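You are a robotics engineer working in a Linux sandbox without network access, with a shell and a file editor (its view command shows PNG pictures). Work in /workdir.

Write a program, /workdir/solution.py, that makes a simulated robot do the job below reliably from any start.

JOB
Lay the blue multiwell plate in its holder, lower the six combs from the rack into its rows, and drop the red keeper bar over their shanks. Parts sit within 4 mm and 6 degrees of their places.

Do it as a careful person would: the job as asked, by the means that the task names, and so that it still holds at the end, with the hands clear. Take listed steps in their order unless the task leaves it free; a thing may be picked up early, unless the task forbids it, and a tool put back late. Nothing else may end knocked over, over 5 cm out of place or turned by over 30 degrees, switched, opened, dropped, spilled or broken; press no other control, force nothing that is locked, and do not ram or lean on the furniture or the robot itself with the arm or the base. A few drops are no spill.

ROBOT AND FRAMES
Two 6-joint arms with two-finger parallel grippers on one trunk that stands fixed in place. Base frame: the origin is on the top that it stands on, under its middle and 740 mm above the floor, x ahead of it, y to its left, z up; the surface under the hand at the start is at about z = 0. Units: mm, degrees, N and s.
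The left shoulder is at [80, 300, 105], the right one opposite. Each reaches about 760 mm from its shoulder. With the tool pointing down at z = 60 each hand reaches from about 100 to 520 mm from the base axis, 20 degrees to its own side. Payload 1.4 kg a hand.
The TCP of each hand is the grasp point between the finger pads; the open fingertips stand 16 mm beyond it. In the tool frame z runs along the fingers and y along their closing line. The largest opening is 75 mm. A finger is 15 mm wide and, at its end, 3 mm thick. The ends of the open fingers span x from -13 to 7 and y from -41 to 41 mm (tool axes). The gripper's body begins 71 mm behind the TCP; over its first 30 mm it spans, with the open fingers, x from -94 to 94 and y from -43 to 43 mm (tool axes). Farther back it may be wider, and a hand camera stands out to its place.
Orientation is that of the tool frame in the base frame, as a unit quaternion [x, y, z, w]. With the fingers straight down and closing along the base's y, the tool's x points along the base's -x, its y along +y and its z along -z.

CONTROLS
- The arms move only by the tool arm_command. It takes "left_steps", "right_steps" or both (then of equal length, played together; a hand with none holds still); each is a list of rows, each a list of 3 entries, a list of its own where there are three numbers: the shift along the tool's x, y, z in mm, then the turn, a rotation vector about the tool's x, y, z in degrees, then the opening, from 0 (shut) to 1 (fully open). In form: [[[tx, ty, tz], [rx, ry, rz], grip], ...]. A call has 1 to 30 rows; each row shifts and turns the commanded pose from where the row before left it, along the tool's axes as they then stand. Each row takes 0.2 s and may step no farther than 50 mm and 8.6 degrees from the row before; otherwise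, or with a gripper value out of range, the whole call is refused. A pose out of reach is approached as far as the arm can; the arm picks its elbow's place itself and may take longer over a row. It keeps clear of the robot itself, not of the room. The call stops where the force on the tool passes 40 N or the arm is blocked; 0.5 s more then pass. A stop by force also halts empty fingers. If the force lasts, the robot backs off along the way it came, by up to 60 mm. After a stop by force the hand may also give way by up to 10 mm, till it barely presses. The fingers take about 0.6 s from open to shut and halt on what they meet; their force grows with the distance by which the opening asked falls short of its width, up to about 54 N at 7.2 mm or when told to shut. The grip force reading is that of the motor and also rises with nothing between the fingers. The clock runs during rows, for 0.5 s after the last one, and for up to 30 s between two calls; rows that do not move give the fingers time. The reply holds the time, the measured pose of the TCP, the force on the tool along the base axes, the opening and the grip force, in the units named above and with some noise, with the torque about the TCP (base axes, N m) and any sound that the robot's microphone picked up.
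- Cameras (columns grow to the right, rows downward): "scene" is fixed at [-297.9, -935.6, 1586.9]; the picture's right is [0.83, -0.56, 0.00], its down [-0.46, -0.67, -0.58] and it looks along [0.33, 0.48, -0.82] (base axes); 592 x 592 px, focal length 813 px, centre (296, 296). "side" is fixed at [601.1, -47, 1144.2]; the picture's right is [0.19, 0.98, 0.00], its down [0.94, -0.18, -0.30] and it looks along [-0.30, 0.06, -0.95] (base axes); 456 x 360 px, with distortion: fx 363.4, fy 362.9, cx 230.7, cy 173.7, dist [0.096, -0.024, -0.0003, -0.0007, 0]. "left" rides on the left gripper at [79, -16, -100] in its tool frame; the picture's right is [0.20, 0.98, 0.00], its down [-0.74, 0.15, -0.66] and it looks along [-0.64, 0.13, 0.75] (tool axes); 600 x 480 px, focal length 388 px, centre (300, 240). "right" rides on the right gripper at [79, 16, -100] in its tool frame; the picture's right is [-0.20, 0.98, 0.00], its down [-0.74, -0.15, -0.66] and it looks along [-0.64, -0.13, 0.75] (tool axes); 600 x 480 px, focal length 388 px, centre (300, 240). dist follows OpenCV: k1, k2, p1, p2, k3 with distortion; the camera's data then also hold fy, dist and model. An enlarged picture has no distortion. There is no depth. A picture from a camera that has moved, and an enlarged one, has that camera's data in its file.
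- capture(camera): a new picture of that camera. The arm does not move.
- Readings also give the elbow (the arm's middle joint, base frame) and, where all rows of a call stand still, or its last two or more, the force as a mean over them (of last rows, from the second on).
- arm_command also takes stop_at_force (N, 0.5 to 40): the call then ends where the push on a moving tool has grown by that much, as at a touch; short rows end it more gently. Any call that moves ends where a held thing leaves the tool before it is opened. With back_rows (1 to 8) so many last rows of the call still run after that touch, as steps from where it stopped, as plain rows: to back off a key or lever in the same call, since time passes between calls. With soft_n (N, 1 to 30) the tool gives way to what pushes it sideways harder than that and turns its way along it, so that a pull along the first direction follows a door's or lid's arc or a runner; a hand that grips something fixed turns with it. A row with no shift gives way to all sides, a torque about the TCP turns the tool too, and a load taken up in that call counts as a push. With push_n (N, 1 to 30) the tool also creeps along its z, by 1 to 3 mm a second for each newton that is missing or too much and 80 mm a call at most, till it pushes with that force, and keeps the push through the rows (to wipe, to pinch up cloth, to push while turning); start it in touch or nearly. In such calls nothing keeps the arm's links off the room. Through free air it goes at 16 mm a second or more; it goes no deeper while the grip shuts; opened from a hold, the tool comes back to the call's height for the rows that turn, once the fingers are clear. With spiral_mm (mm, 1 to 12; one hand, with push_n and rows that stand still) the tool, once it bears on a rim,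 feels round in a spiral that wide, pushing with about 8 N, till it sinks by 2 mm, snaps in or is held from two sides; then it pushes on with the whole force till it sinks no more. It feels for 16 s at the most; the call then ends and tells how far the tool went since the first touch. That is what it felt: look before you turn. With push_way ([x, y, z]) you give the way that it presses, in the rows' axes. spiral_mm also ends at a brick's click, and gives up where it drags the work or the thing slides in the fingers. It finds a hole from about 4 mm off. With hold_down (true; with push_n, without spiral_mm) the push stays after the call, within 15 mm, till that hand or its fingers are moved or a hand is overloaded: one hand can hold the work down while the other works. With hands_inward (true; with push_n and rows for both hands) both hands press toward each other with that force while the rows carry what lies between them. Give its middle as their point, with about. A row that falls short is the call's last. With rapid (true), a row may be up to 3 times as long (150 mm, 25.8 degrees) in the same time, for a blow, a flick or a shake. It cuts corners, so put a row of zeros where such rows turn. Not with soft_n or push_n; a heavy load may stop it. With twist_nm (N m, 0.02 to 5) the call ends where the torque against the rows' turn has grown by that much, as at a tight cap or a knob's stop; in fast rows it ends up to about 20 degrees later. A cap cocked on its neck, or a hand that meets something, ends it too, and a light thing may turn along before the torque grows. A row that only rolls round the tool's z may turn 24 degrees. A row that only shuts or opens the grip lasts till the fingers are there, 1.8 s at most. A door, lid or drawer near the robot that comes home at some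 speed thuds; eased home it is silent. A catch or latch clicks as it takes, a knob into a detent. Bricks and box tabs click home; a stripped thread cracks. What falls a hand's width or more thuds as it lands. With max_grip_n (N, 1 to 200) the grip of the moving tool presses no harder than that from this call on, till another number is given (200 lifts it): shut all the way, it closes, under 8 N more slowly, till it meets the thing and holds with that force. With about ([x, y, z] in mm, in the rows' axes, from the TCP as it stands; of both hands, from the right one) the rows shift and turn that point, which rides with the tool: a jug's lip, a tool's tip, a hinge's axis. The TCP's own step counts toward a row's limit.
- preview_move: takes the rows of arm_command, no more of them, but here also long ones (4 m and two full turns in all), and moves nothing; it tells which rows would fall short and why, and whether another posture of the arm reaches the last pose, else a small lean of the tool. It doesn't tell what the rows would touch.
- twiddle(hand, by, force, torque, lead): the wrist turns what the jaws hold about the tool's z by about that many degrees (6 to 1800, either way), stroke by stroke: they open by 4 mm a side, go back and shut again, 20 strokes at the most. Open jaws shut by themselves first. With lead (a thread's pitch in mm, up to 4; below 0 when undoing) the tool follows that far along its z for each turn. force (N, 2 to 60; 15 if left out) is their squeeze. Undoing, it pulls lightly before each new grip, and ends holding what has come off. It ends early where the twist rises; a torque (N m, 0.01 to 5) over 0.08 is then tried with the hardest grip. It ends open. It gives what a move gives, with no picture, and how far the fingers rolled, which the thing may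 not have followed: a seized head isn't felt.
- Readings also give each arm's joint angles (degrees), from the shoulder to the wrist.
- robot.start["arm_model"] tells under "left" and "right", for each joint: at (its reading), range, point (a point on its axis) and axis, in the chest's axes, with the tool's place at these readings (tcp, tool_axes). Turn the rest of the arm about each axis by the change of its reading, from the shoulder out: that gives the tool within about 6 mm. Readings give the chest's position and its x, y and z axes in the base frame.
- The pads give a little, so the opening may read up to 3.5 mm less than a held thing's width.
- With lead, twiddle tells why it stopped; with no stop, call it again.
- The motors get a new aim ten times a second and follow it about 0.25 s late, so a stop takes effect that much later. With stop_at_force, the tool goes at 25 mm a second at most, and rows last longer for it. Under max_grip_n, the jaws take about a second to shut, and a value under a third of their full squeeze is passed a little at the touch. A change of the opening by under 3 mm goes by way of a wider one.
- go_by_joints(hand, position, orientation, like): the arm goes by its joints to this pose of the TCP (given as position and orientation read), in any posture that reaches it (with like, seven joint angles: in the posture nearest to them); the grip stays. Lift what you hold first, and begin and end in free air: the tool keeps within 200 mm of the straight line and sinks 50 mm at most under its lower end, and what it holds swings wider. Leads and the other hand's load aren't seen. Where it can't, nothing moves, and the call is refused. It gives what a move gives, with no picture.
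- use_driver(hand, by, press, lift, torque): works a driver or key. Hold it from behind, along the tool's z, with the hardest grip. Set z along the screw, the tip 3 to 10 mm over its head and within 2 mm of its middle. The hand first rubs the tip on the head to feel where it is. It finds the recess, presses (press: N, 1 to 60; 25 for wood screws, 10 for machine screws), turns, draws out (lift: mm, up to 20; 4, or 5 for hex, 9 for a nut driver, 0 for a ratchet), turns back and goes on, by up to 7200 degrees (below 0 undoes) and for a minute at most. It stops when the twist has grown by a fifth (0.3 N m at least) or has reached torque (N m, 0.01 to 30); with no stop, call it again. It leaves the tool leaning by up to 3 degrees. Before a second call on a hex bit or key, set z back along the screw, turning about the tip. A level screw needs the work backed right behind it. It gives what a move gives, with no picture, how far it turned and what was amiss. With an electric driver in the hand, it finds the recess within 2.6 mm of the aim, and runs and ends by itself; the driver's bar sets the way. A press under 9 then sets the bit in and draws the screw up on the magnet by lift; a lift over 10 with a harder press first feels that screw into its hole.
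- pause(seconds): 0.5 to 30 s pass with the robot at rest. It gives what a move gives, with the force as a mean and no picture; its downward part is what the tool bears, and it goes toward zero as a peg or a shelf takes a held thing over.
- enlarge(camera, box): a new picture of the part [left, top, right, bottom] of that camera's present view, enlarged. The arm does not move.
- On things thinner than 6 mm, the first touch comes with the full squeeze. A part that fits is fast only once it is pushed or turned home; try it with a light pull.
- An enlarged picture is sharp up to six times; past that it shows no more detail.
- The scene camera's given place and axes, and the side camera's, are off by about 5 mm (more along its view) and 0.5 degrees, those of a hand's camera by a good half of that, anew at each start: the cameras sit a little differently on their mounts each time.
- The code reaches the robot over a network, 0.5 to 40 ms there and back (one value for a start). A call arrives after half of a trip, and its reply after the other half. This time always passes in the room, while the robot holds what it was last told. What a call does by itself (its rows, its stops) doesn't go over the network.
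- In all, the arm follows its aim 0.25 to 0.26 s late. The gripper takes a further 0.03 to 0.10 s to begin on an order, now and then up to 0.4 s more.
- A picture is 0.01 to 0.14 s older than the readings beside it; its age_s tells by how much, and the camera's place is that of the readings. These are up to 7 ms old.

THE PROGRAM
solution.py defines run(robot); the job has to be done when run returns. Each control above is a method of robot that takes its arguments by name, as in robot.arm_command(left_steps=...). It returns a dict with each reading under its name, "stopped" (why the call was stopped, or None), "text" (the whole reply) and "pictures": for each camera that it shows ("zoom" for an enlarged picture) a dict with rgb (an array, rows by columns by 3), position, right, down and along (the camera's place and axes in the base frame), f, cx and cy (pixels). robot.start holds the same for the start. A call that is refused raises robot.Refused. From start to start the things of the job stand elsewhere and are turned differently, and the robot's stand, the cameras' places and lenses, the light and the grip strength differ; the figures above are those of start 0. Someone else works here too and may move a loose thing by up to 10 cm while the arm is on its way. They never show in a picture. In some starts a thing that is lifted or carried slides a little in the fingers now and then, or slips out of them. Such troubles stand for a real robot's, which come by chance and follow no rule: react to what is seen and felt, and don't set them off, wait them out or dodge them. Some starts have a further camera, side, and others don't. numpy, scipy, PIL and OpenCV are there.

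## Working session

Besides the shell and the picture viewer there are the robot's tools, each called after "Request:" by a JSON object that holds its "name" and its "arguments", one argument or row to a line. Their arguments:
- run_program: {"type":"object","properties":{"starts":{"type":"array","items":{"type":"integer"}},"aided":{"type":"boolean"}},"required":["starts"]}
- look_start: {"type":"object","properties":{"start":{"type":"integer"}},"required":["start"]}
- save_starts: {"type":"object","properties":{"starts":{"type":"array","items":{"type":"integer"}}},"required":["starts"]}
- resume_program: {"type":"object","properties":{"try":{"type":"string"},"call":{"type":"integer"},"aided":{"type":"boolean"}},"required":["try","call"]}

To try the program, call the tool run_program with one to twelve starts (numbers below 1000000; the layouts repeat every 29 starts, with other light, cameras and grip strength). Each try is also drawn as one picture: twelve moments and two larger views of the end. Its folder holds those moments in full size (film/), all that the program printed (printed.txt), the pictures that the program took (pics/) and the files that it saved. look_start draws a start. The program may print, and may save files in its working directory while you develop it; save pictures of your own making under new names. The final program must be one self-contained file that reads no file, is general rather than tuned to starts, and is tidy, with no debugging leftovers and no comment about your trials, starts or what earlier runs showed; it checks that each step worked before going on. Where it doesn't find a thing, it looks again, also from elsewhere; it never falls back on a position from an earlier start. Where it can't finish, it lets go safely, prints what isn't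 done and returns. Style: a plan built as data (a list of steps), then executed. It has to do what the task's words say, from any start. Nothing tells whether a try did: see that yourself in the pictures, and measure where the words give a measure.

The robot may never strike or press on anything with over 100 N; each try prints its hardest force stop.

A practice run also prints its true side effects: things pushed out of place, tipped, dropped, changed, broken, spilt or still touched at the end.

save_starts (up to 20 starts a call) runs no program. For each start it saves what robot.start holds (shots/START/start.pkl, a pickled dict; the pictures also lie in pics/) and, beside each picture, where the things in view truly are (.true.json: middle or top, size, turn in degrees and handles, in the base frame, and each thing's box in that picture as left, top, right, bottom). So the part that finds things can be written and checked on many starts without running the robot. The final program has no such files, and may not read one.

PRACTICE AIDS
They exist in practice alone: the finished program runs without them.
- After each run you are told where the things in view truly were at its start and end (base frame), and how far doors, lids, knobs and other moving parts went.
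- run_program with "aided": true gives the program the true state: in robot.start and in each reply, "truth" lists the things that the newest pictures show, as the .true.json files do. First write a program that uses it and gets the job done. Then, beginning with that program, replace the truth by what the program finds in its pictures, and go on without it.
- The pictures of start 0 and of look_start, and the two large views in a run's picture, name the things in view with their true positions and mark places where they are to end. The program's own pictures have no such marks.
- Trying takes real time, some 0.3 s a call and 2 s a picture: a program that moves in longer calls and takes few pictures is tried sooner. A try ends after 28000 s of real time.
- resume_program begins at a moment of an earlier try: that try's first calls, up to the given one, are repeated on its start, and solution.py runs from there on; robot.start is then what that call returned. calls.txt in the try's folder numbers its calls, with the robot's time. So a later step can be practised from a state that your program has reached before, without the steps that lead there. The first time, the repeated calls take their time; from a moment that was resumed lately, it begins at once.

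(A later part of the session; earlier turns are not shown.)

View /workdir/v/a.png

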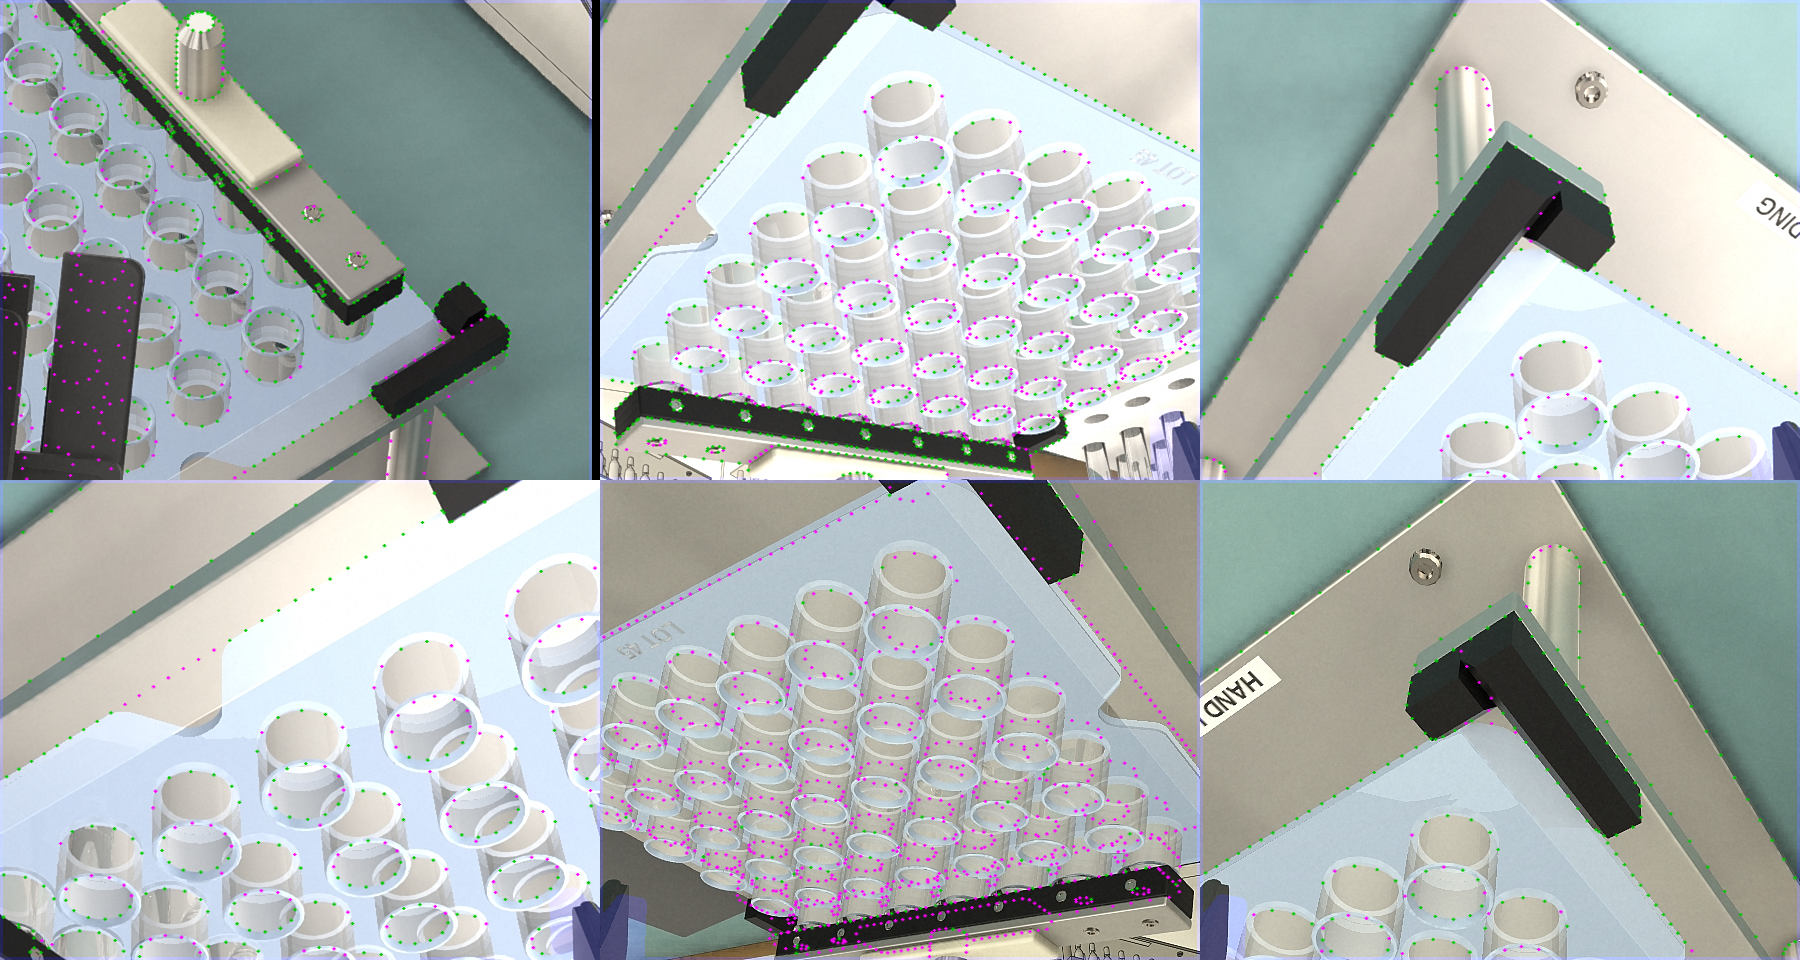

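```bash
cd /workdir; ls; ls src dev runs; wc -l src/*; cat src/10_geom.py src/20_shapes.py src/30_parts.py
```

```text
__pycache__
dev
pics
runs
shots
solution.py
src
start0
v
dev:
base.py
build.sh
c1.py
c2.py
c3.py
c4.py
c5.py
c6.py
cal.py
cal1.pkl
combT.pkl
k.py
k2.py
m1.py
m2.py
m3.py
m4.py
m5.py
mont.py
t.py
tail.py
tile.py
u.py
v.py
v_old.py
x1.py

runs:
002_start1
003_start1
004_start1
005_start1
006_start1
007_start1
007_start12
007_start2
007_start3
007_start5
007_start8
008_start1
009_start1

src:
10_geom.py
20_shapes.py
30_parts.py
40_view.py
50_arm.py
60_job.py
90_run.py
   74 src/10_geom.py
  102 src/20_shapes.py
   71 src/30_parts.py
  213 src/40_view.py
  160 src/50_arm.py
  327 src/60_job.py
   11 src/90_run.py
  958 total
import cv2
import numpy as np
from numpy.lib.stride_tricks import sliding_window_view
from scipy.linalg import block_diag
from scipy.spatial import ConvexHull, cKDTree
from scipy.spatial.transform import Rotation

inv = np.linalg.inv
norm = np.linalg.norm


# ---------------------------------------------------------------- poses (4 x 4, mm and degrees)

def pose(p=(0, 0, 0), rotvec=(0, 0, 0)):
    T = np.eye(4)
    T[:3, :3] = cv2.Rodrigues(np.radians(np.array(rotvec, float)))[0]
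    T[:3, 3] = p
    return T


def level(x, y, z, yaw=0.0):
    return pose((x, y, z), (0, 0, yaw))


def shifted(T, x=0.0, y=0.0, z=0.0):
    return pose((x, y, z)) @ T


def tool_pose(p, heading, lean):
    """Fingers down, their tips swung out by `lean` toward the compass direction `heading`."""
    return level(*p, heading) @ pose(rotvec=(0, 180 - lean, 0))


def apply(T, points):
    return np.asarray(points, float) @ T[:3, :3].T + T[:3, 3]


def turn_of(T):
    return np.degrees(cv2.Rodrigues(T[:3, :3])[0].ravel())


def yaw_of(T):
    return np.degrees(np.arctan2(T[1, 0], T[0, 0]))


def tilt_of(T):
    return np.degrees(np.arccos(np.clip(T[2, 2], -1, 1)))


def wrap(angle, period=360.0):
    return (angle + period / 2) % period - period / 2


def between(A, B):
    """Shift and turn (six numbers, common axes) that take pose A to pose B."""
    return np.r_[B[:3, 3] - A[:3, 3], turn_of(B @ inv(A))]


def moved(T, step):
    """Pose T shifted by step[:3] and turned about its own origin by step[3:], in common axes."""
    out = pose(rotvec=step[3:]) @ T
    out[:3, 3] = T[:3, 3] + step[:3]
    return out


def levelled(T, z):
    return level(T[0, 3], T[1, 3], z, yaw_of(T))


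def facing(T, heading):
    """Every part looks the same after half a turn: the one of its two poses whose yaw is nearer the heading."""
    return T if abs(wrap(yaw_of(T) - heading)) <= 90 else T @ level(0, 0, 0, 180)


# ---------------------------------------------------------------- outlines of solids

DARK, BLUE, RED, BRIGHT, CREAM, ANY = range(6)


class Solid:
    """A convex body. It hides what lies behind it; with a look, its outline is also sought in pictures.

    A capped body has another one lying on its top face; at the `joined` heights it goes on without an edge.
    """

    def __init__(self, corners, look=None, capped=False, joined=(), spacing=5.0):
        hull = ConvexHull(np.array(corners, float))
        self.corners = hull.points[hull.vertices]
        self.centre = self.corners.mean(0)
        self.radius = norm(self.corners - self.centre, axis=1).max()
        self.planes = np.unique(hull.equations.round(5), axis=0)
        self.look, self.capped, self.joined, self.spacing = look, capped, joined, spacing
        rows = []
        for i, neighbours in enumerate(hull.neighbors if look is not None else []):
            for k, j in enumerate(neighbours):
                n1, n2 = hull.equations[[i, j], :3]
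                a, b = hull.points[np.delete(hull.simplices[i], k)]
                if j > i and n1 @ n2 < 0.9999 and not (a[2] == b[2] and a[2] in joined):
                    rows += [np.r_[p, d, n1, n2] for p, d in dots_along(a, b, spacing)]
        self.edges = np.array(rows).reshape(-1, 4, 3)

    def outline(self, eye):
        p, d, n1, n2 = self.edges.transpose(1, 0, 2)
        front = [(((eye - p) * n).sum(1) > 0) & ~(self.capped & (n[:, 2] > 0.99)) for n in (n1, n2)]
        keep = front[0] != front[1]
        n = np.where(front[0][:, None], n1, n2)[keep]
        inward = np.cross(n, d[keep])
        inward *= np.sign(((self.centre - p[keep]) * inward).sum(1))[:, None]
        return p[keep], d[keep], inward


class Rim:
    """A flat closed line on a face; seen from outside, the look lies on its left."""

    def __init__(self, corners, look, normal=(0, 0, 1), spacing=5.0):
        corners = np.array(corners, float)
        rows = [np.r_[p, d] for a, b in zip(corners, np.roll(corners, -1, 0)) for p, d in dots_along(a, b, spacing)]
        self.p, self.d = np.array(rows).reshape(-1, 2, 3).transpose(1, 0, 2)
        self.look, self.normal = look, np.array(normal, float)

    def outline(self, eye):
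        ray = eye - self.p
        keep = ray @ self.normal > 0.2 * norm(ray, axis=1)
        return self.p[keep], self.d[keep], np.cross(self.normal, self.d[keep])


def dots_along(a, b, spacing):
    count = max(1, round(norm(b - a) / spacing))
    return [(a + (b - a) * (i + 0.5) / count, (b - a) / norm(b - a)) for i in range(count)]


def box(x0, x1, y0, y1, z0, z1):
    return [(x, y, z) for x in (x0, x1) for y in (y0, y1) for z in (z0, z1)]


def circle(x, y, z, radius, count=16):
    a = (np.arange(count) + 0.5) * 2 * np.pi / count
    return [(x + radius * c, y + radius * s, z) for c, s in zip(np.cos(a), np.sin(a))]


def rod(a, b, radius):
    ball = [p for z in (-0.6, 0.6) for p in circle(0, 0, z * radius, 0.9 * radius, 8)]
    return np.vstack([np.add(end, ball) for end in (a, b)])


def hole(centre, radius, look, normal=(0, 0, 1), count=10):
    """A round opening or spot in a face that has the given look."""
    across = np.cross(normal, (1, 0, 0))
    ring = np.array(circle(0, 0, 0, radius / np.cos(np.pi / count), count))[::-1]
    return Rim(np.array(centre) + ring[:, :1] * (1, 0, 0) + ring[:, 1:2] * across, look, normal, spacing=99)


def placed(solids, T):
    return [Solid(apply(T, s.corners), s.look, s.capped, (), s.spacing) for s in solids]


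def hidden(points, eye, solids):
    """Which points the solids hide from the eye (all in the solids' frame)."""
    out = np.zeros(len(points), bool)
    ray = points - eye
    length = norm(ray, axis=1)
    ray = ray / length[:, None]
    for solid in solids:
        if not isinstance(solid, Solid):
            continue
        along = ray @ (solid.centre - eye)
        near = np.flatnonzero(~out & (norm(solid.centre - eye) ** 2 - along ** 2 < solid.radius ** 2))
        slope = ray[near] @ solid.planes[:, :3].T
        height = solid.planes[:, :3] @ eye + solid.planes[:, 3] + 0.15
        reach = -height / np.where(np.abs(slope) < 1e-9, 1e-9, slope)
        enter = np.where(slope < 0, reach, 0).max(1)
        leave = np.where(slope >= 0, reach, 1e9).min(1)
        out[near] = (enter < leave) & (enter < length[near])
    return out


# ---------------------------------------------------------------- the parts

WELL_PITCH, ROW_PITCH, RACK_PITCH = 28.4, 30.4, 42.0
RIM_Z, REST_Z, RAIL_Z, RACK_FLOOR_Z, RACK_TOP_Z = 18.7, 34.0, 74.0, 8.0, 46.0
SIX, SEVEN = np.arange(-2.5, 3), np.arange(-3, 4)


def slab(half_x, half_y, z0, z1, radius):
    return [(x + np.sign(x) * (half_x - radius), y + np.sign(y) * (half_y - radius), z)
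            for x, y, _ in circle(0, 0, 0, radius) for z in (z0, z1)]


def plate_shape():
    """Origin in the middle of the underside, x along the rows."""
    wells = [hole((WELL_PITCH * i, ROW_PITCH * j, RIM_Z), 8.0, BLUE, count=8) for i in SEVEN for j in SIX]
    return [Solid(slab(115.2, 101.2, 0, 4, 14), BLUE, spacing=4), Solid(box(-93, 93, -84, 84, 4, 17))] + wells


def holder_shape():
    """Origin midway between the rails' tops, x along the rails."""
    shape = [Solid(box(-113.7, 113.7, -127.5, 127.5, -74, -72.4), BRIGHT, spacing=10)]
    section = ((0, 0), (11.9, 0), (11.9, 4), (7.9, 11), (0, 11))
    for v in (-1, 1):
        shape.append(Solid(box(-113.9, 113.9, 103.2 * v, 127.6 * v, -8, 0), ANY, spacing=10))
        for u in (-1, 1):
            shape += [Solid([(u * x, v * (127.6 - w), z) for x in (65.3, 113.9) for w, z in section], DARK, spacing=4),
                      Solid([(u * (113.9 - w), v * y, z) for y in (103.2, 115.7) for w, z in section], DARK, spacing=4),
                      Solid(circle(84.3 * u, 116 * v, -72.4, 6.2) + circle(84.3 * u, 116 * v, -8, 6.2), ANY,
                            joined=(-8,), spacing=10)]
    return shape


def comb_shape():
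    """Origin on the shank's axis, level with the pipette tips; x along the comb."""
    shape = [Solid(box(-99, 99, -12, 12, 93, 105), DARK, capped=True),
             Solid(box(-99, 99, -12, 12, 105, 108), ANY, spacing=8),
             Solid(box(-44.5, 44.5, -10.3, 10.3, 108, 114), CREAM, spacing=4),
             Solid(circle(0, 0, 114, 8) + circle(0, 0, 141, 8) + circle(0, 0, 146, 4.4), ANY, spacing=3),
             Rim(circle(0, 0, 146, 4.4, 10), ANY)]
    shape += [Rim(circle(x, 0, 108.5, 3, 8), ANY) for x in (-88.6, -64.5, 64.5, 88.6)]
    for x in WELL_PITCH * SEVEN:
        shape += [hole((x, 12.4 * v, 98.7), 2.3, DARK, (0, v, 0), 6) for v in (-1, 1)]
        shape += [Solid(circle(x, 0, 0, 1.5, 12) + circle(x, 0, 2.5, 4.1, 12) + circle(x, 0, 14, 4.1, 12), ANY,
                        joined=(0, 2.5, 14), spacing=6),
                  Solid(circle(x, 0, 27, 6.8, 12) + circle(x, 0, 85, 6.8, 12), ANY, joined=(27, 85), spacing=15)]
    return shape


def rack_shape():
    """Origin in the middle of the foot, x along the rows."""
    return [Solid(slab(106, 126, 38, RACK_TOP_Z, 8), BRIGHT, spacing=8), Solid(box(-106, 106, -126, 126, 0, 38))]


def bar_shape():
    """Origin in the middle of the underside, x along the bar."""
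    holes = [hole((x, 0, 14), 9.0, RED) for x in ROW_PITCH * SIX]
    return [Solid(box(-93, 93, -16, 16, 0, 14), RED, spacing=4)] + holes


def finger_shape(gap):
    """Both fingers in the tool frame."""
    shape = []
    for v in (-1, 1):
        tip, pad, root = ([(x, v * (gap / 2 + y), z) for x, y in ((front, 0), (back, 0), (front, thick), (back, thin))]
                          for z, front, back, thick, thin in ((14.6, 5.6, -5.8, 2.8, 2.8), (-11.4, 5.7, -26.3, 7.3, 5),
                                                              (-51.4, 7.4, -47.7, 22.4, 12)))
        shape += [Solid(tip + pad, DARK, joined=(-11.4,), spacing=2),
                  Solid(pad + root, DARK, joined=(-11.4, -51.4), spacing=3)]
    return shape
```

```bash
cd /workdir; cat src/40_view.py src/50_arm.py
```

```text
# ---------------------------------------------------------------- pictures

class Body:
    """Something with a shape and an estimated pose."""

    def __init__(self, name, shape, T=None):
        self.name, self.shape, self.T = name, shape, T


class View:
    """A picture and its camera's pose. `screens` are corner sets of robot parts, `bodies` may hide one another."""

    def __init__(self, picture, T=None, screens=(), bodies=()):
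        self.picture, self.T = picture, camera_pose(picture) if T is None else T
        self.f, self.centre = picture["f"], np.array([picture["cx"], picture["cy"]]) - 0.5
        self.rgb = np.asarray(picture["rgb"])
        self.size = np.array(self.rgb.shape[1::-1])
        self.bodies = list(bodies)
        self.free = np.pad(np.ones(self.size[::-1] - 6, np.uint8), 3)
        for corners in screens:
            if self.depth(corners).min() > 10:
                hull = cv2.convexHull(self.project(corners).round().astype(np.int32))
                cv2.fillConvexPoly(self.free, hull, 0)
                cv2.polylines(self.free, [hull], True, 0, 7)
        self.slopes = {}

    def depth(self, points):
        return (np.asarray(points, float) - self.T[:3, 3]) @ self.T[:3, 2]

    def project(self, points):
        q = (np.asarray(points, float) - self.T[:3, 3]) @ self.T[:3, :3]
        return q[..., :2] / np.maximum(q[..., 2:], 1.0) * self.f + self.centre

    def channel(self, look):
        r, g, b = self.rgb.astype(np.float32).transpose(2, 0, 1)
        grey = (r + g + b) / 3
        light = np.log(grey + 20)
        return {DARK: -light, BRIGHT: 2 * np.log(r + 20), ANY: 3 * light, BLUE: 4 * (b - g) / (grey + 40),
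                RED: np.clip(2 * (r - g) / (r + 20), -0.2, 0.8), CREAM: 5 * (g - b) / (grey + 40)}[look]

    def gradient(self, look, blur):
        """The size of a step in this look along the columns and along the rows."""
        if (look, blur) not in self.slopes:
            soft = cv2.GaussianBlur(self.channel(look), (0, 0), blur)
            self.slopes[look, blur] = np.dstack(np.gradient(soft)[::-1]) * np.float32(2.5 * np.hypot(blur, 0.8))
        return self.slopes[look, blur]

    def dots(self, shape, T, others=()):
        """The shape's unhidden outline: points, tangents and inward sides in its own frame, and their looks."""
        eye = apply(inv(T), self.T[:3, 3])
        parts = [(*s.outline(eye), s.look) for s in shape if s.look is not None]
        p, d, inward = (np.vstack([part[k] for part in parts]) for k in range(3))
        look = np.concatenate([[part[3]] * len(part[0]) for part in parts]).astype(int)
        keep = np.flatnonzero(~hidden(p, eye, shape))
        for other in others:
            back = inv(other.T)
            keep = keep[~hidden(apply(back @ T, p[keep]), apply(back, self.T[:3, 3]), other.shape)]
        return p[keep], d[keep], inward[keep], look[keep]

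    def normals(self, T, p, d, inward):
        """Pixels of the dots and their inward unit normals in the picture."""
        pixels, ahead, inside = self.project(apply(T, [p, p + 0.5 * d, p + 0.5 * inward]))
        n = (ahead - pixels)[:, ::-1] * (1, -1) / (norm(ahead - pixels, axis=1, keepdims=True) + 1e-9)
        return pixels, n * np.where(((inside - pixels) * n).sum(1) < 0, -1, 1)[:, None]

    def match(self, body, reach):
        """For each visible dot of the body, the likeliest edge within `reach` pixels across it."""
        p, d, inward, look = self.dots(body.shape, body.T, [b for b in self.bodies if b.name != body.name])
        pixels, n = self.normals(body.T, p, d, inward)
        column, row = np.clip(pixels.round().astype(int), 0, self.size - 1).T
        seen = (self.free[row, column] > 0) & (self.depth(apply(body.T, p)) > 20)
        p, pixels, n, look = p[seen], pixels[seen], n[seen], look[seen]
        blur = 1.0 if reach < 7 else 2.0
        offsets = np.arange(-np.ceil(2 * reach / blur) - 1, np.ceil(2 * reach / blur) + 2) * blur / 2
        value = np.zeros((len(p), len(offsets)))
        for k in np.unique(look):
            normal = n[look == k, None]
            line = pixels[look == k, None] + offsets[:, None] * normal
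            for aside in (-1.5, 0, 1.5):
                at = (line + aside * normal[..., ::-1] * (1, -1)).astype(np.float32)
                value[look == k] += edge_strength(cv2.remap(self.gradient(k, blur), at, None, 1), normal, k) / 3
        before, at, after = value[:, :-2], value[:, 1:-1], value[:, 2:]
        peak = np.where((at > before) & (at >= after), at, 0)
        best = (peak * np.exp(-0.7 * (offsets[1:-1] / reach) ** 2)).argmax(1)
        before, at, after, peak = (a[np.arange(len(p)), best] for a in (before, at, after, peak))
        fine = np.clip(0.5 * (before - after) / np.minimum(before - 2 * at + after, -1e-6), -0.5, 0.5)
        return p, pixels + (offsets[1:-1][best] + fine * blur / 2)[:, None] * n, n, np.where(peak > 0.12, peak, 0)

    def edge_maps(self, looks, stride):
        """Per look and edge direction: how much more than the clutter round it such an edge shows in each cell."""
        cells = tuple(-(-self.size // stride))
        free = self.free[::stride, ::stride]
        maps = np.zeros((6, DIRECTIONS, *cells[::-1]), np.float32)
        for k in looks:
            for i, angle in enumerate(np.arange(DIRECTIONS) * 2 * np.pi / DIRECTIONS):
                value = edge_strength(self.gradient(k, 1.0), np.float32([np.cos(angle), np.sin(angle)]), k) * self.free
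                value = cv2.dilate(cv2.blur(value, (3, 3)), np.ones((stride + 1,) * 2))[::stride, ::stride]
                value = cv2.GaussianBlur(value, (0, 0), 0.6)
                maps[k, i] = (value - cv2.blur(value, (9, 9))) * free
        return maps


DIRECTIONS = 16


def camera_pose(picture):
    T = pose(picture["position"])
    T[:3, :3] = Rotation.from_matrix(np.array([picture[k] for k in ("right", "down", "along")], float).T).as_matrix()
    return T


def edge_strength(gradient, n, look):
    """How well (0 to 1) the gradient fits an edge that has its look on the side of n."""
    across = gradient[..., 0] * n[..., 0] + gradient[..., 1] * n[..., 1]
    aslant = np.abs(gradient[..., 0] * n[..., 1] - gradient[..., 1] * n[..., 0])
    value = np.maximum((np.abs(across) if look == ANY else across) - aslant, 0)
    return value / (value + 0.3)


# ---------------------------------------------------------------- fitting shapes to pictures

COARSE, FINE = (12, 8, 5, 3, 2, 2), (5, 3, 2, 2)


class Fit:
    """How many dots of a body's outline were in view, and how many of them lie on edges."""

    def __init__(self, seen, hits):
        self.hits, self.share = int(hits), hits / max(seen, 1)
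        self.merit = self.hits * self.share


def adjust(sights, slack, reaches=FINE, anchors={}):
    """Pull outlines onto edges for all (view, body) sights together, and tell how well each then fits.

    Only the views and bodies in `slack` move; it gives their spread about the anchor pose, as six deviations or as
    a covariance.
    """
    place = {item: slice(6 * i, 6 * i + 6) for i, item in enumerate(slack)}
    anchors = {item: anchors.get(item, item.T) for item in slack}
    stiffness = block_diag(*[inv(s if np.ndim(s) == 2 else np.diag(np.square(s))) for s in slack.values()])
    for reach in reaches:
        matches = [view.match(body, reach) for view, body in sights]
        for _ in range(4):
            H, fits = stiffness.copy(), []
            pull = stiffness @ np.concatenate([between(item.T, anchors[item]) for item in slack])
            for (view, body), (p, edge, n, strength) in zip(sights, matches):
                world = apply(body.T, p)
                q = (world - view.T[:3, 3]) @ view.T[:3, :3]
                slope = np.c_[n, -(n * q[:, :2]).sum(1) / q[:, 2]] * view.f / q[:, 2:] @ view.T[:3, :3].T
                J = np.zeros((len(p), len(H)))
                for item, sign in ((body, 1), (view, -1)):
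                    if item in place:
                        J[:, place[item]] = sign * np.c_[slope, np.radians(np.cross(world - item.T[:3, 3], slope))]
                miss = ((edge - view.project(world)) * n).sum(1)
                weight = 0.3 * strength / (1 + (miss / (0.4 * reach)) ** 2) ** 2
                H += J.T @ (J * weight[:, None])
                pull += J.T @ (weight * miss)
                fits.append(Fit(len(p), ((strength > 0.2) & (np.abs(miss) < 1.2)).sum()))
            step = np.linalg.solve(H, pull)
            for item in slack:
                item.T = moved(item.T, step[place[item]])
    return fits


def seek(view, body, span, effort=800):
    """Search the view for the body within `span` (six half widths) of its pose; gives the best pose and its fit.

    Poses are tried at random, each with every small shift in the picture; the best are varied and at last fitted.
    """
    others = [b for b in view.bodies if b.name != body.name]
    random, outlines = np.random.default_rng(0), {}

    def outline(T):
        key = tuple((between(body.T, T)[[0, 1, 5]] / (100, 100, 15)).round())
        if key not in outlines:
            dots = view.dots(body.shape, T, others)
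            outlines[key] = [a[::1 + len(a) // 300] for a in dots]
        return outlines[key]

    def best_shift(T, windows, stride, reach):
        p, d, inward, look = outline(T)
        pixels, n = view.normals(T, p, d, inward)
        cell = (pixels / stride).round().astype(int) + reach
        seen = ((cell >= 0) & (cell < windows.shape[3:1:-1])).all(1)
        way = (np.arctan2(n[:, 1], n[:, 0]) * DIRECTIONS / (2 * np.pi)).round().astype(int) % DIRECTIONS
        scores = windows[look[seen], way[seen], cell[seen, 1], cell[seen, 0]].sum(0)
        row, column = np.unravel_index(scores.argmax(), scores.shape)
        middle = pixels[seen].mean(0) if seen.any() else view.centre
        a, b = (np.r_[px - view.centre, view.f] for px in (middle, middle + stride * np.array([column - reach, row - reach])))
        swing = pose(rotvec=np.degrees(np.cross(a, b) / (norm(a) * norm(b))))
        return scores.max(), view.T @ swing @ inv(view.T) @ T

    span, leads = np.array(span, float), [body.T]
    looks = {s.look for s in body.shape} - {None}
    size = 110 * view.f / norm(body.T[:3, 3] - view.T[:3, 3])
    for stride, reach, spread, count, keep in (
            (int(np.clip(size / 25, 3, 8)), 10, span, effort, 12),
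            (int(np.clip(size / 50, 2, 4)), 5, np.minimum(span, (20, 20, 10, 3, 3, 4)), 25, 4)):
        maps = np.pad(view.edge_maps(looks, stride), [(0, 0)] * 2 + [(2 * reach, 2 * reach)] * 2)
        windows = sliding_window_view(maps, (2 * reach + 1,) * 2, (2, 3))
        tried = [best_shift(moved(T, spread * random.uniform(-1, 1, 6) * (i > 0)), windows, stride, reach)
                 for T in leads for i in range(count)]
        leads = []
        for _, T in sorted(tried, key=lambda t: -t[0]):
            if len(leads) < keep and all(np.abs(between(T, U) / (12, 12, 12, 6, 6, 4)).max() > 1 for U in leads):
                leads.append(T)
    trials = [Body(body.name, body.shape, T) for T in leads]
    fits = [adjust([(view, t)], {t: (20, 20, 20, 4, 4, 4)}, COARSE[1:])[0] for t in trials]
    best = int(np.argmax([f.merit for f in fits]))
    return trials[best].T, fits[best]


# ---------------------------------------------------------------- arms

JOINTS = [0, 1, 3, 4, 5, 6]
GIVE = np.degrees(1 / np.array([80, 80, 80, 40, 10, 10]))  # of the motors, degrees per N m
FLEX = np.degrees(1 / np.array([200, 200, 200, 100, 50, 50]))  # behind the motors, unseen by the readings
READING_ERROR = np.array([1.0, 1.0, 1.5, 2.0, 2.0, 2.0, 5.0, 5.0])  # of the six joints, and of the foot's x and y
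FULL_GAP = 75.0


class Trouble(Exception):
    """A step did not go as planned."""


class Arm:
    """One arm. Poses are true tool poses: the readings are corrected by what the hand's camera has shown."""

    def __init__(self, robot, side):
        self.robot, self.side = robot, side
        model, chest = robot.start["arm_model"][side], np.array(robot.start["chest position"], float)
        self.home, self.limits, self.points, self.axes = (
            np.array(model[key], float)[JOINTS] for key in ("at", "range", "point", "axis"))
        self.points += chest
        self.axes /= norm(self.axes, axis=1, keepdims=True)
        self.home_tool = pose(model["tcp"] + chest)
        self.home_tool[:3, :3] = Rotation.from_matrix(np.transpose(model["tool_axes"])).as_matrix()
        self.error, self.trim, self.weight, self.opening = np.zeros(8), np.zeros(6), 0.0, FULL_GAP
        self.q = self.home
        self.note(robot.start)
        self.aim, self.command = self.q, self.chain(self.q)[0]
        self.mount = self.given_mount = inv(self.command) @ camera_pose(robot.start["pictures"][side])

    def note(self, reply):
        T = pose(reply[self.side + "_position"])
        T[:3, :3] = Rotation.from_quat(reply[self.side + "_orientation"]).as_matrix()
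        self.q = self.solve(T, np.array(reply[self.side + "_joint angles"])[JOINTS])[0]
        self.gap = reply[self.side + "_finger_gap"]

    def chain(self, q):
        """The tool's pose at these joint angles, its change per degree of each, and the joints' places."""
        T, points, axes = np.eye(4), [], []
        for point, axis, angle in zip(self.points, self.axes, q - self.home):
            points.append(apply(T, point))
            axes.append(T[:3, :3] @ axis)
            T = T @ pose(point, axis * angle) @ pose(-point)
        T = T @ self.home_tool
        return T, np.c_[np.radians(np.cross(axes, T[:3, 3] - points)), axes].T, np.array(points)

    def solve(self, T, q):
        """Joint angles near q for the pose, and the least room that they leave to a joint's limit."""
        scale = np.array([1, 1, 1, 3.5, 3.5, 3.5])
        for _ in range(40):
            at, J, _ = self.chain(q)
            miss, J = between(at, T) * scale, J * scale[:, None]
            if norm(miss) < 0.02:
                return q, min((q - self.limits[:, 0]).min(), (self.limits[:, 1] - q).min())
            step = np.linalg.solve(J.T @ J + 0.01 * np.eye(6), J.T @ miss)
            q = q + step * min(1, 20 / np.abs(step).max())
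        return q, -90.0

    def torques(self, q):
        return -self.weight * np.degrees(self.chain(q)[1][2]) / 1000

    def true(self, q=None):
        q = self.q if q is None else q
        return shifted(self.chain(q + self.error[:6] + FLEX * self.torques(q))[0], *self.error[6:])

    def joints_for(self, T, near=None):
        """The joint readings at which the tool truly has this pose, and their room to the limits."""
        q, room = self.solve(shifted(T, *-self.error[6:]), self.aim if near is None else near)
        q = q - self.error[:6] - FLEX * self.torques(q)
        return q, min(room, (q - self.limits[:, 0]).min(), (self.limits[:, 1] - q).min())

    def room(self, *poses):
        """The least room to a joint's limit at these poses, in degrees; below zero one is out of reach."""
        rooms = []
        for T in poses:
            x, y = T[:2, 3] - self.points[0, :2]
            rooms.append(self.joints_for(T, np.array([-np.degrees(np.arctan2(y, x)), 0, 90, 60, 90, 0]))[1])
        return min(rooms)

    def error_slopes(self, point):
        """How a frame that rides with the tool at this point moves with each of the reading errors."""
        T, J, _ = self.chain(self.q + self.error[:6])
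        J[:3] += np.cross(np.radians(J[3:].T), point - T[:3, 3]).T
        return np.c_[J, np.eye(6, 2)]

    def camera_slack(self):
        J = self.error_slopes((self.true() @ self.mount)[:3, 3]) * READING_ERROR
        return J @ J.T

    def learn(self, view):
        """Take the fitted pose of the hand's camera as true, by the least change to the reading errors."""
        tool = view.T @ inv(self.mount)
        for _ in range(3):
            J = self.error_slopes(tool[:3, 3]) * READING_ERROR
            self.error += READING_ERROR * (np.linalg.pinv(J) @ between(self.true(), tool))

    def screens(self):
        """Corner sets that cover the hand and the arm."""
        T, joints = self.true(), self.chain(self.q + self.error[:6])[2]
        hand = [s.corners for s in finger_shape(self.gap)]
        hand += [box(-50, 0, -62, 62, -75, -56), box(-40, 25, -45, 45, -130, -80),
                 rod((30, 0, -115), self.mount[:3, 3], 20)]
        return [apply(T, c) for c in hand] + [rod(a, b, 45) for a, b in zip(joints, joints[1:])]

    def move(self, *stops, speed=30.0, opening=None, fine=False):
        """Go through the stops on straight lines, at `speed` mm a row; a fine move keeps the trim."""
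        q, path = self.aim, []
        for a, b in zip((self.true(q),) + stops, stops):
            step = between(a, b)
            count = int(max(norm(step[:3]) / speed, norm(step[3:]) / min(7.0, speed / 4))) + 1
            for i in range(count):
                q, room = self.joints_for(moved(a, step * (i + 1) / count), q)
                if room < -2:
                    raise Trouble(f"the {self.side} hand can't reach a pose on its way")
                path.append(q)
        self.opening = self.opening if opening is None else opening
        commands = []
        for q in path:
            self.trim = self.trim * (1.0 if fine else 0.7)
            commands.append(self.chain(q - GIVE * self.torques(q) + self.trim)[0])
        self.aim = q
        self.send(commands + commands[-1:])

    def send(self, commands, **options):
        rows = []
        for T in commands:
            step = between(self.command, T)
            count = int(max(norm(step[:3]) / 49, norm(step[3:]) / 8.5)) + 1
            for _ in range(count):
                back = self.command[:3, :3].T / count
                rows.append([(back @ step[:3]).tolist(), (back @ step[3:]).tolist(), self.opening / FULL_GAP])
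                self.command = moved(self.command, step / count)
        for first in range(0, len(rows), 30):
            reply = self.robot.arm_command(**{self.side + "_steps": rows[first:first + 30]}, **options)
            self.note(reply)
            if reply["stopped"] or "out of reach" in reply["text"]:
                self.aim, self.command, self.trim = self.q, self.chain(self.q)[0], np.zeros(6)
            if reply["stopped"]:
                raise Trouble(f"the {self.side} arm was stopped: {reply['stopped']}")

    def miss(self, points=((0, 0, 0),)):
        """How far these points of the tool frame lie from where they are aimed: sideways at most, and upward."""
        off = apply(self.true(), points) - apply(self.true(self.aim), points)
        return norm(off[:, :2], axis=1).max(), off[:, 2].mean()

    def settle(self, T, points=((0, 0, 0),), sideways=1.2, upward=2.0, speed=15.0, tries=6):
        """Go to the pose and trim the command until the points have come to rest close to their aim."""
        for _ in range(tries):
            self.move(T, speed=speed, fine=True)
            aside, above = self.miss(points)
            if aside < sideways and abs(above) < upward:
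                return
            self.trim = np.clip(self.trim + 0.7 * (self.aim - self.q), -2.5, 2.5)

    def grip(self, opening):
        self.opening = opening
        self.send([self.command] * 4)
```

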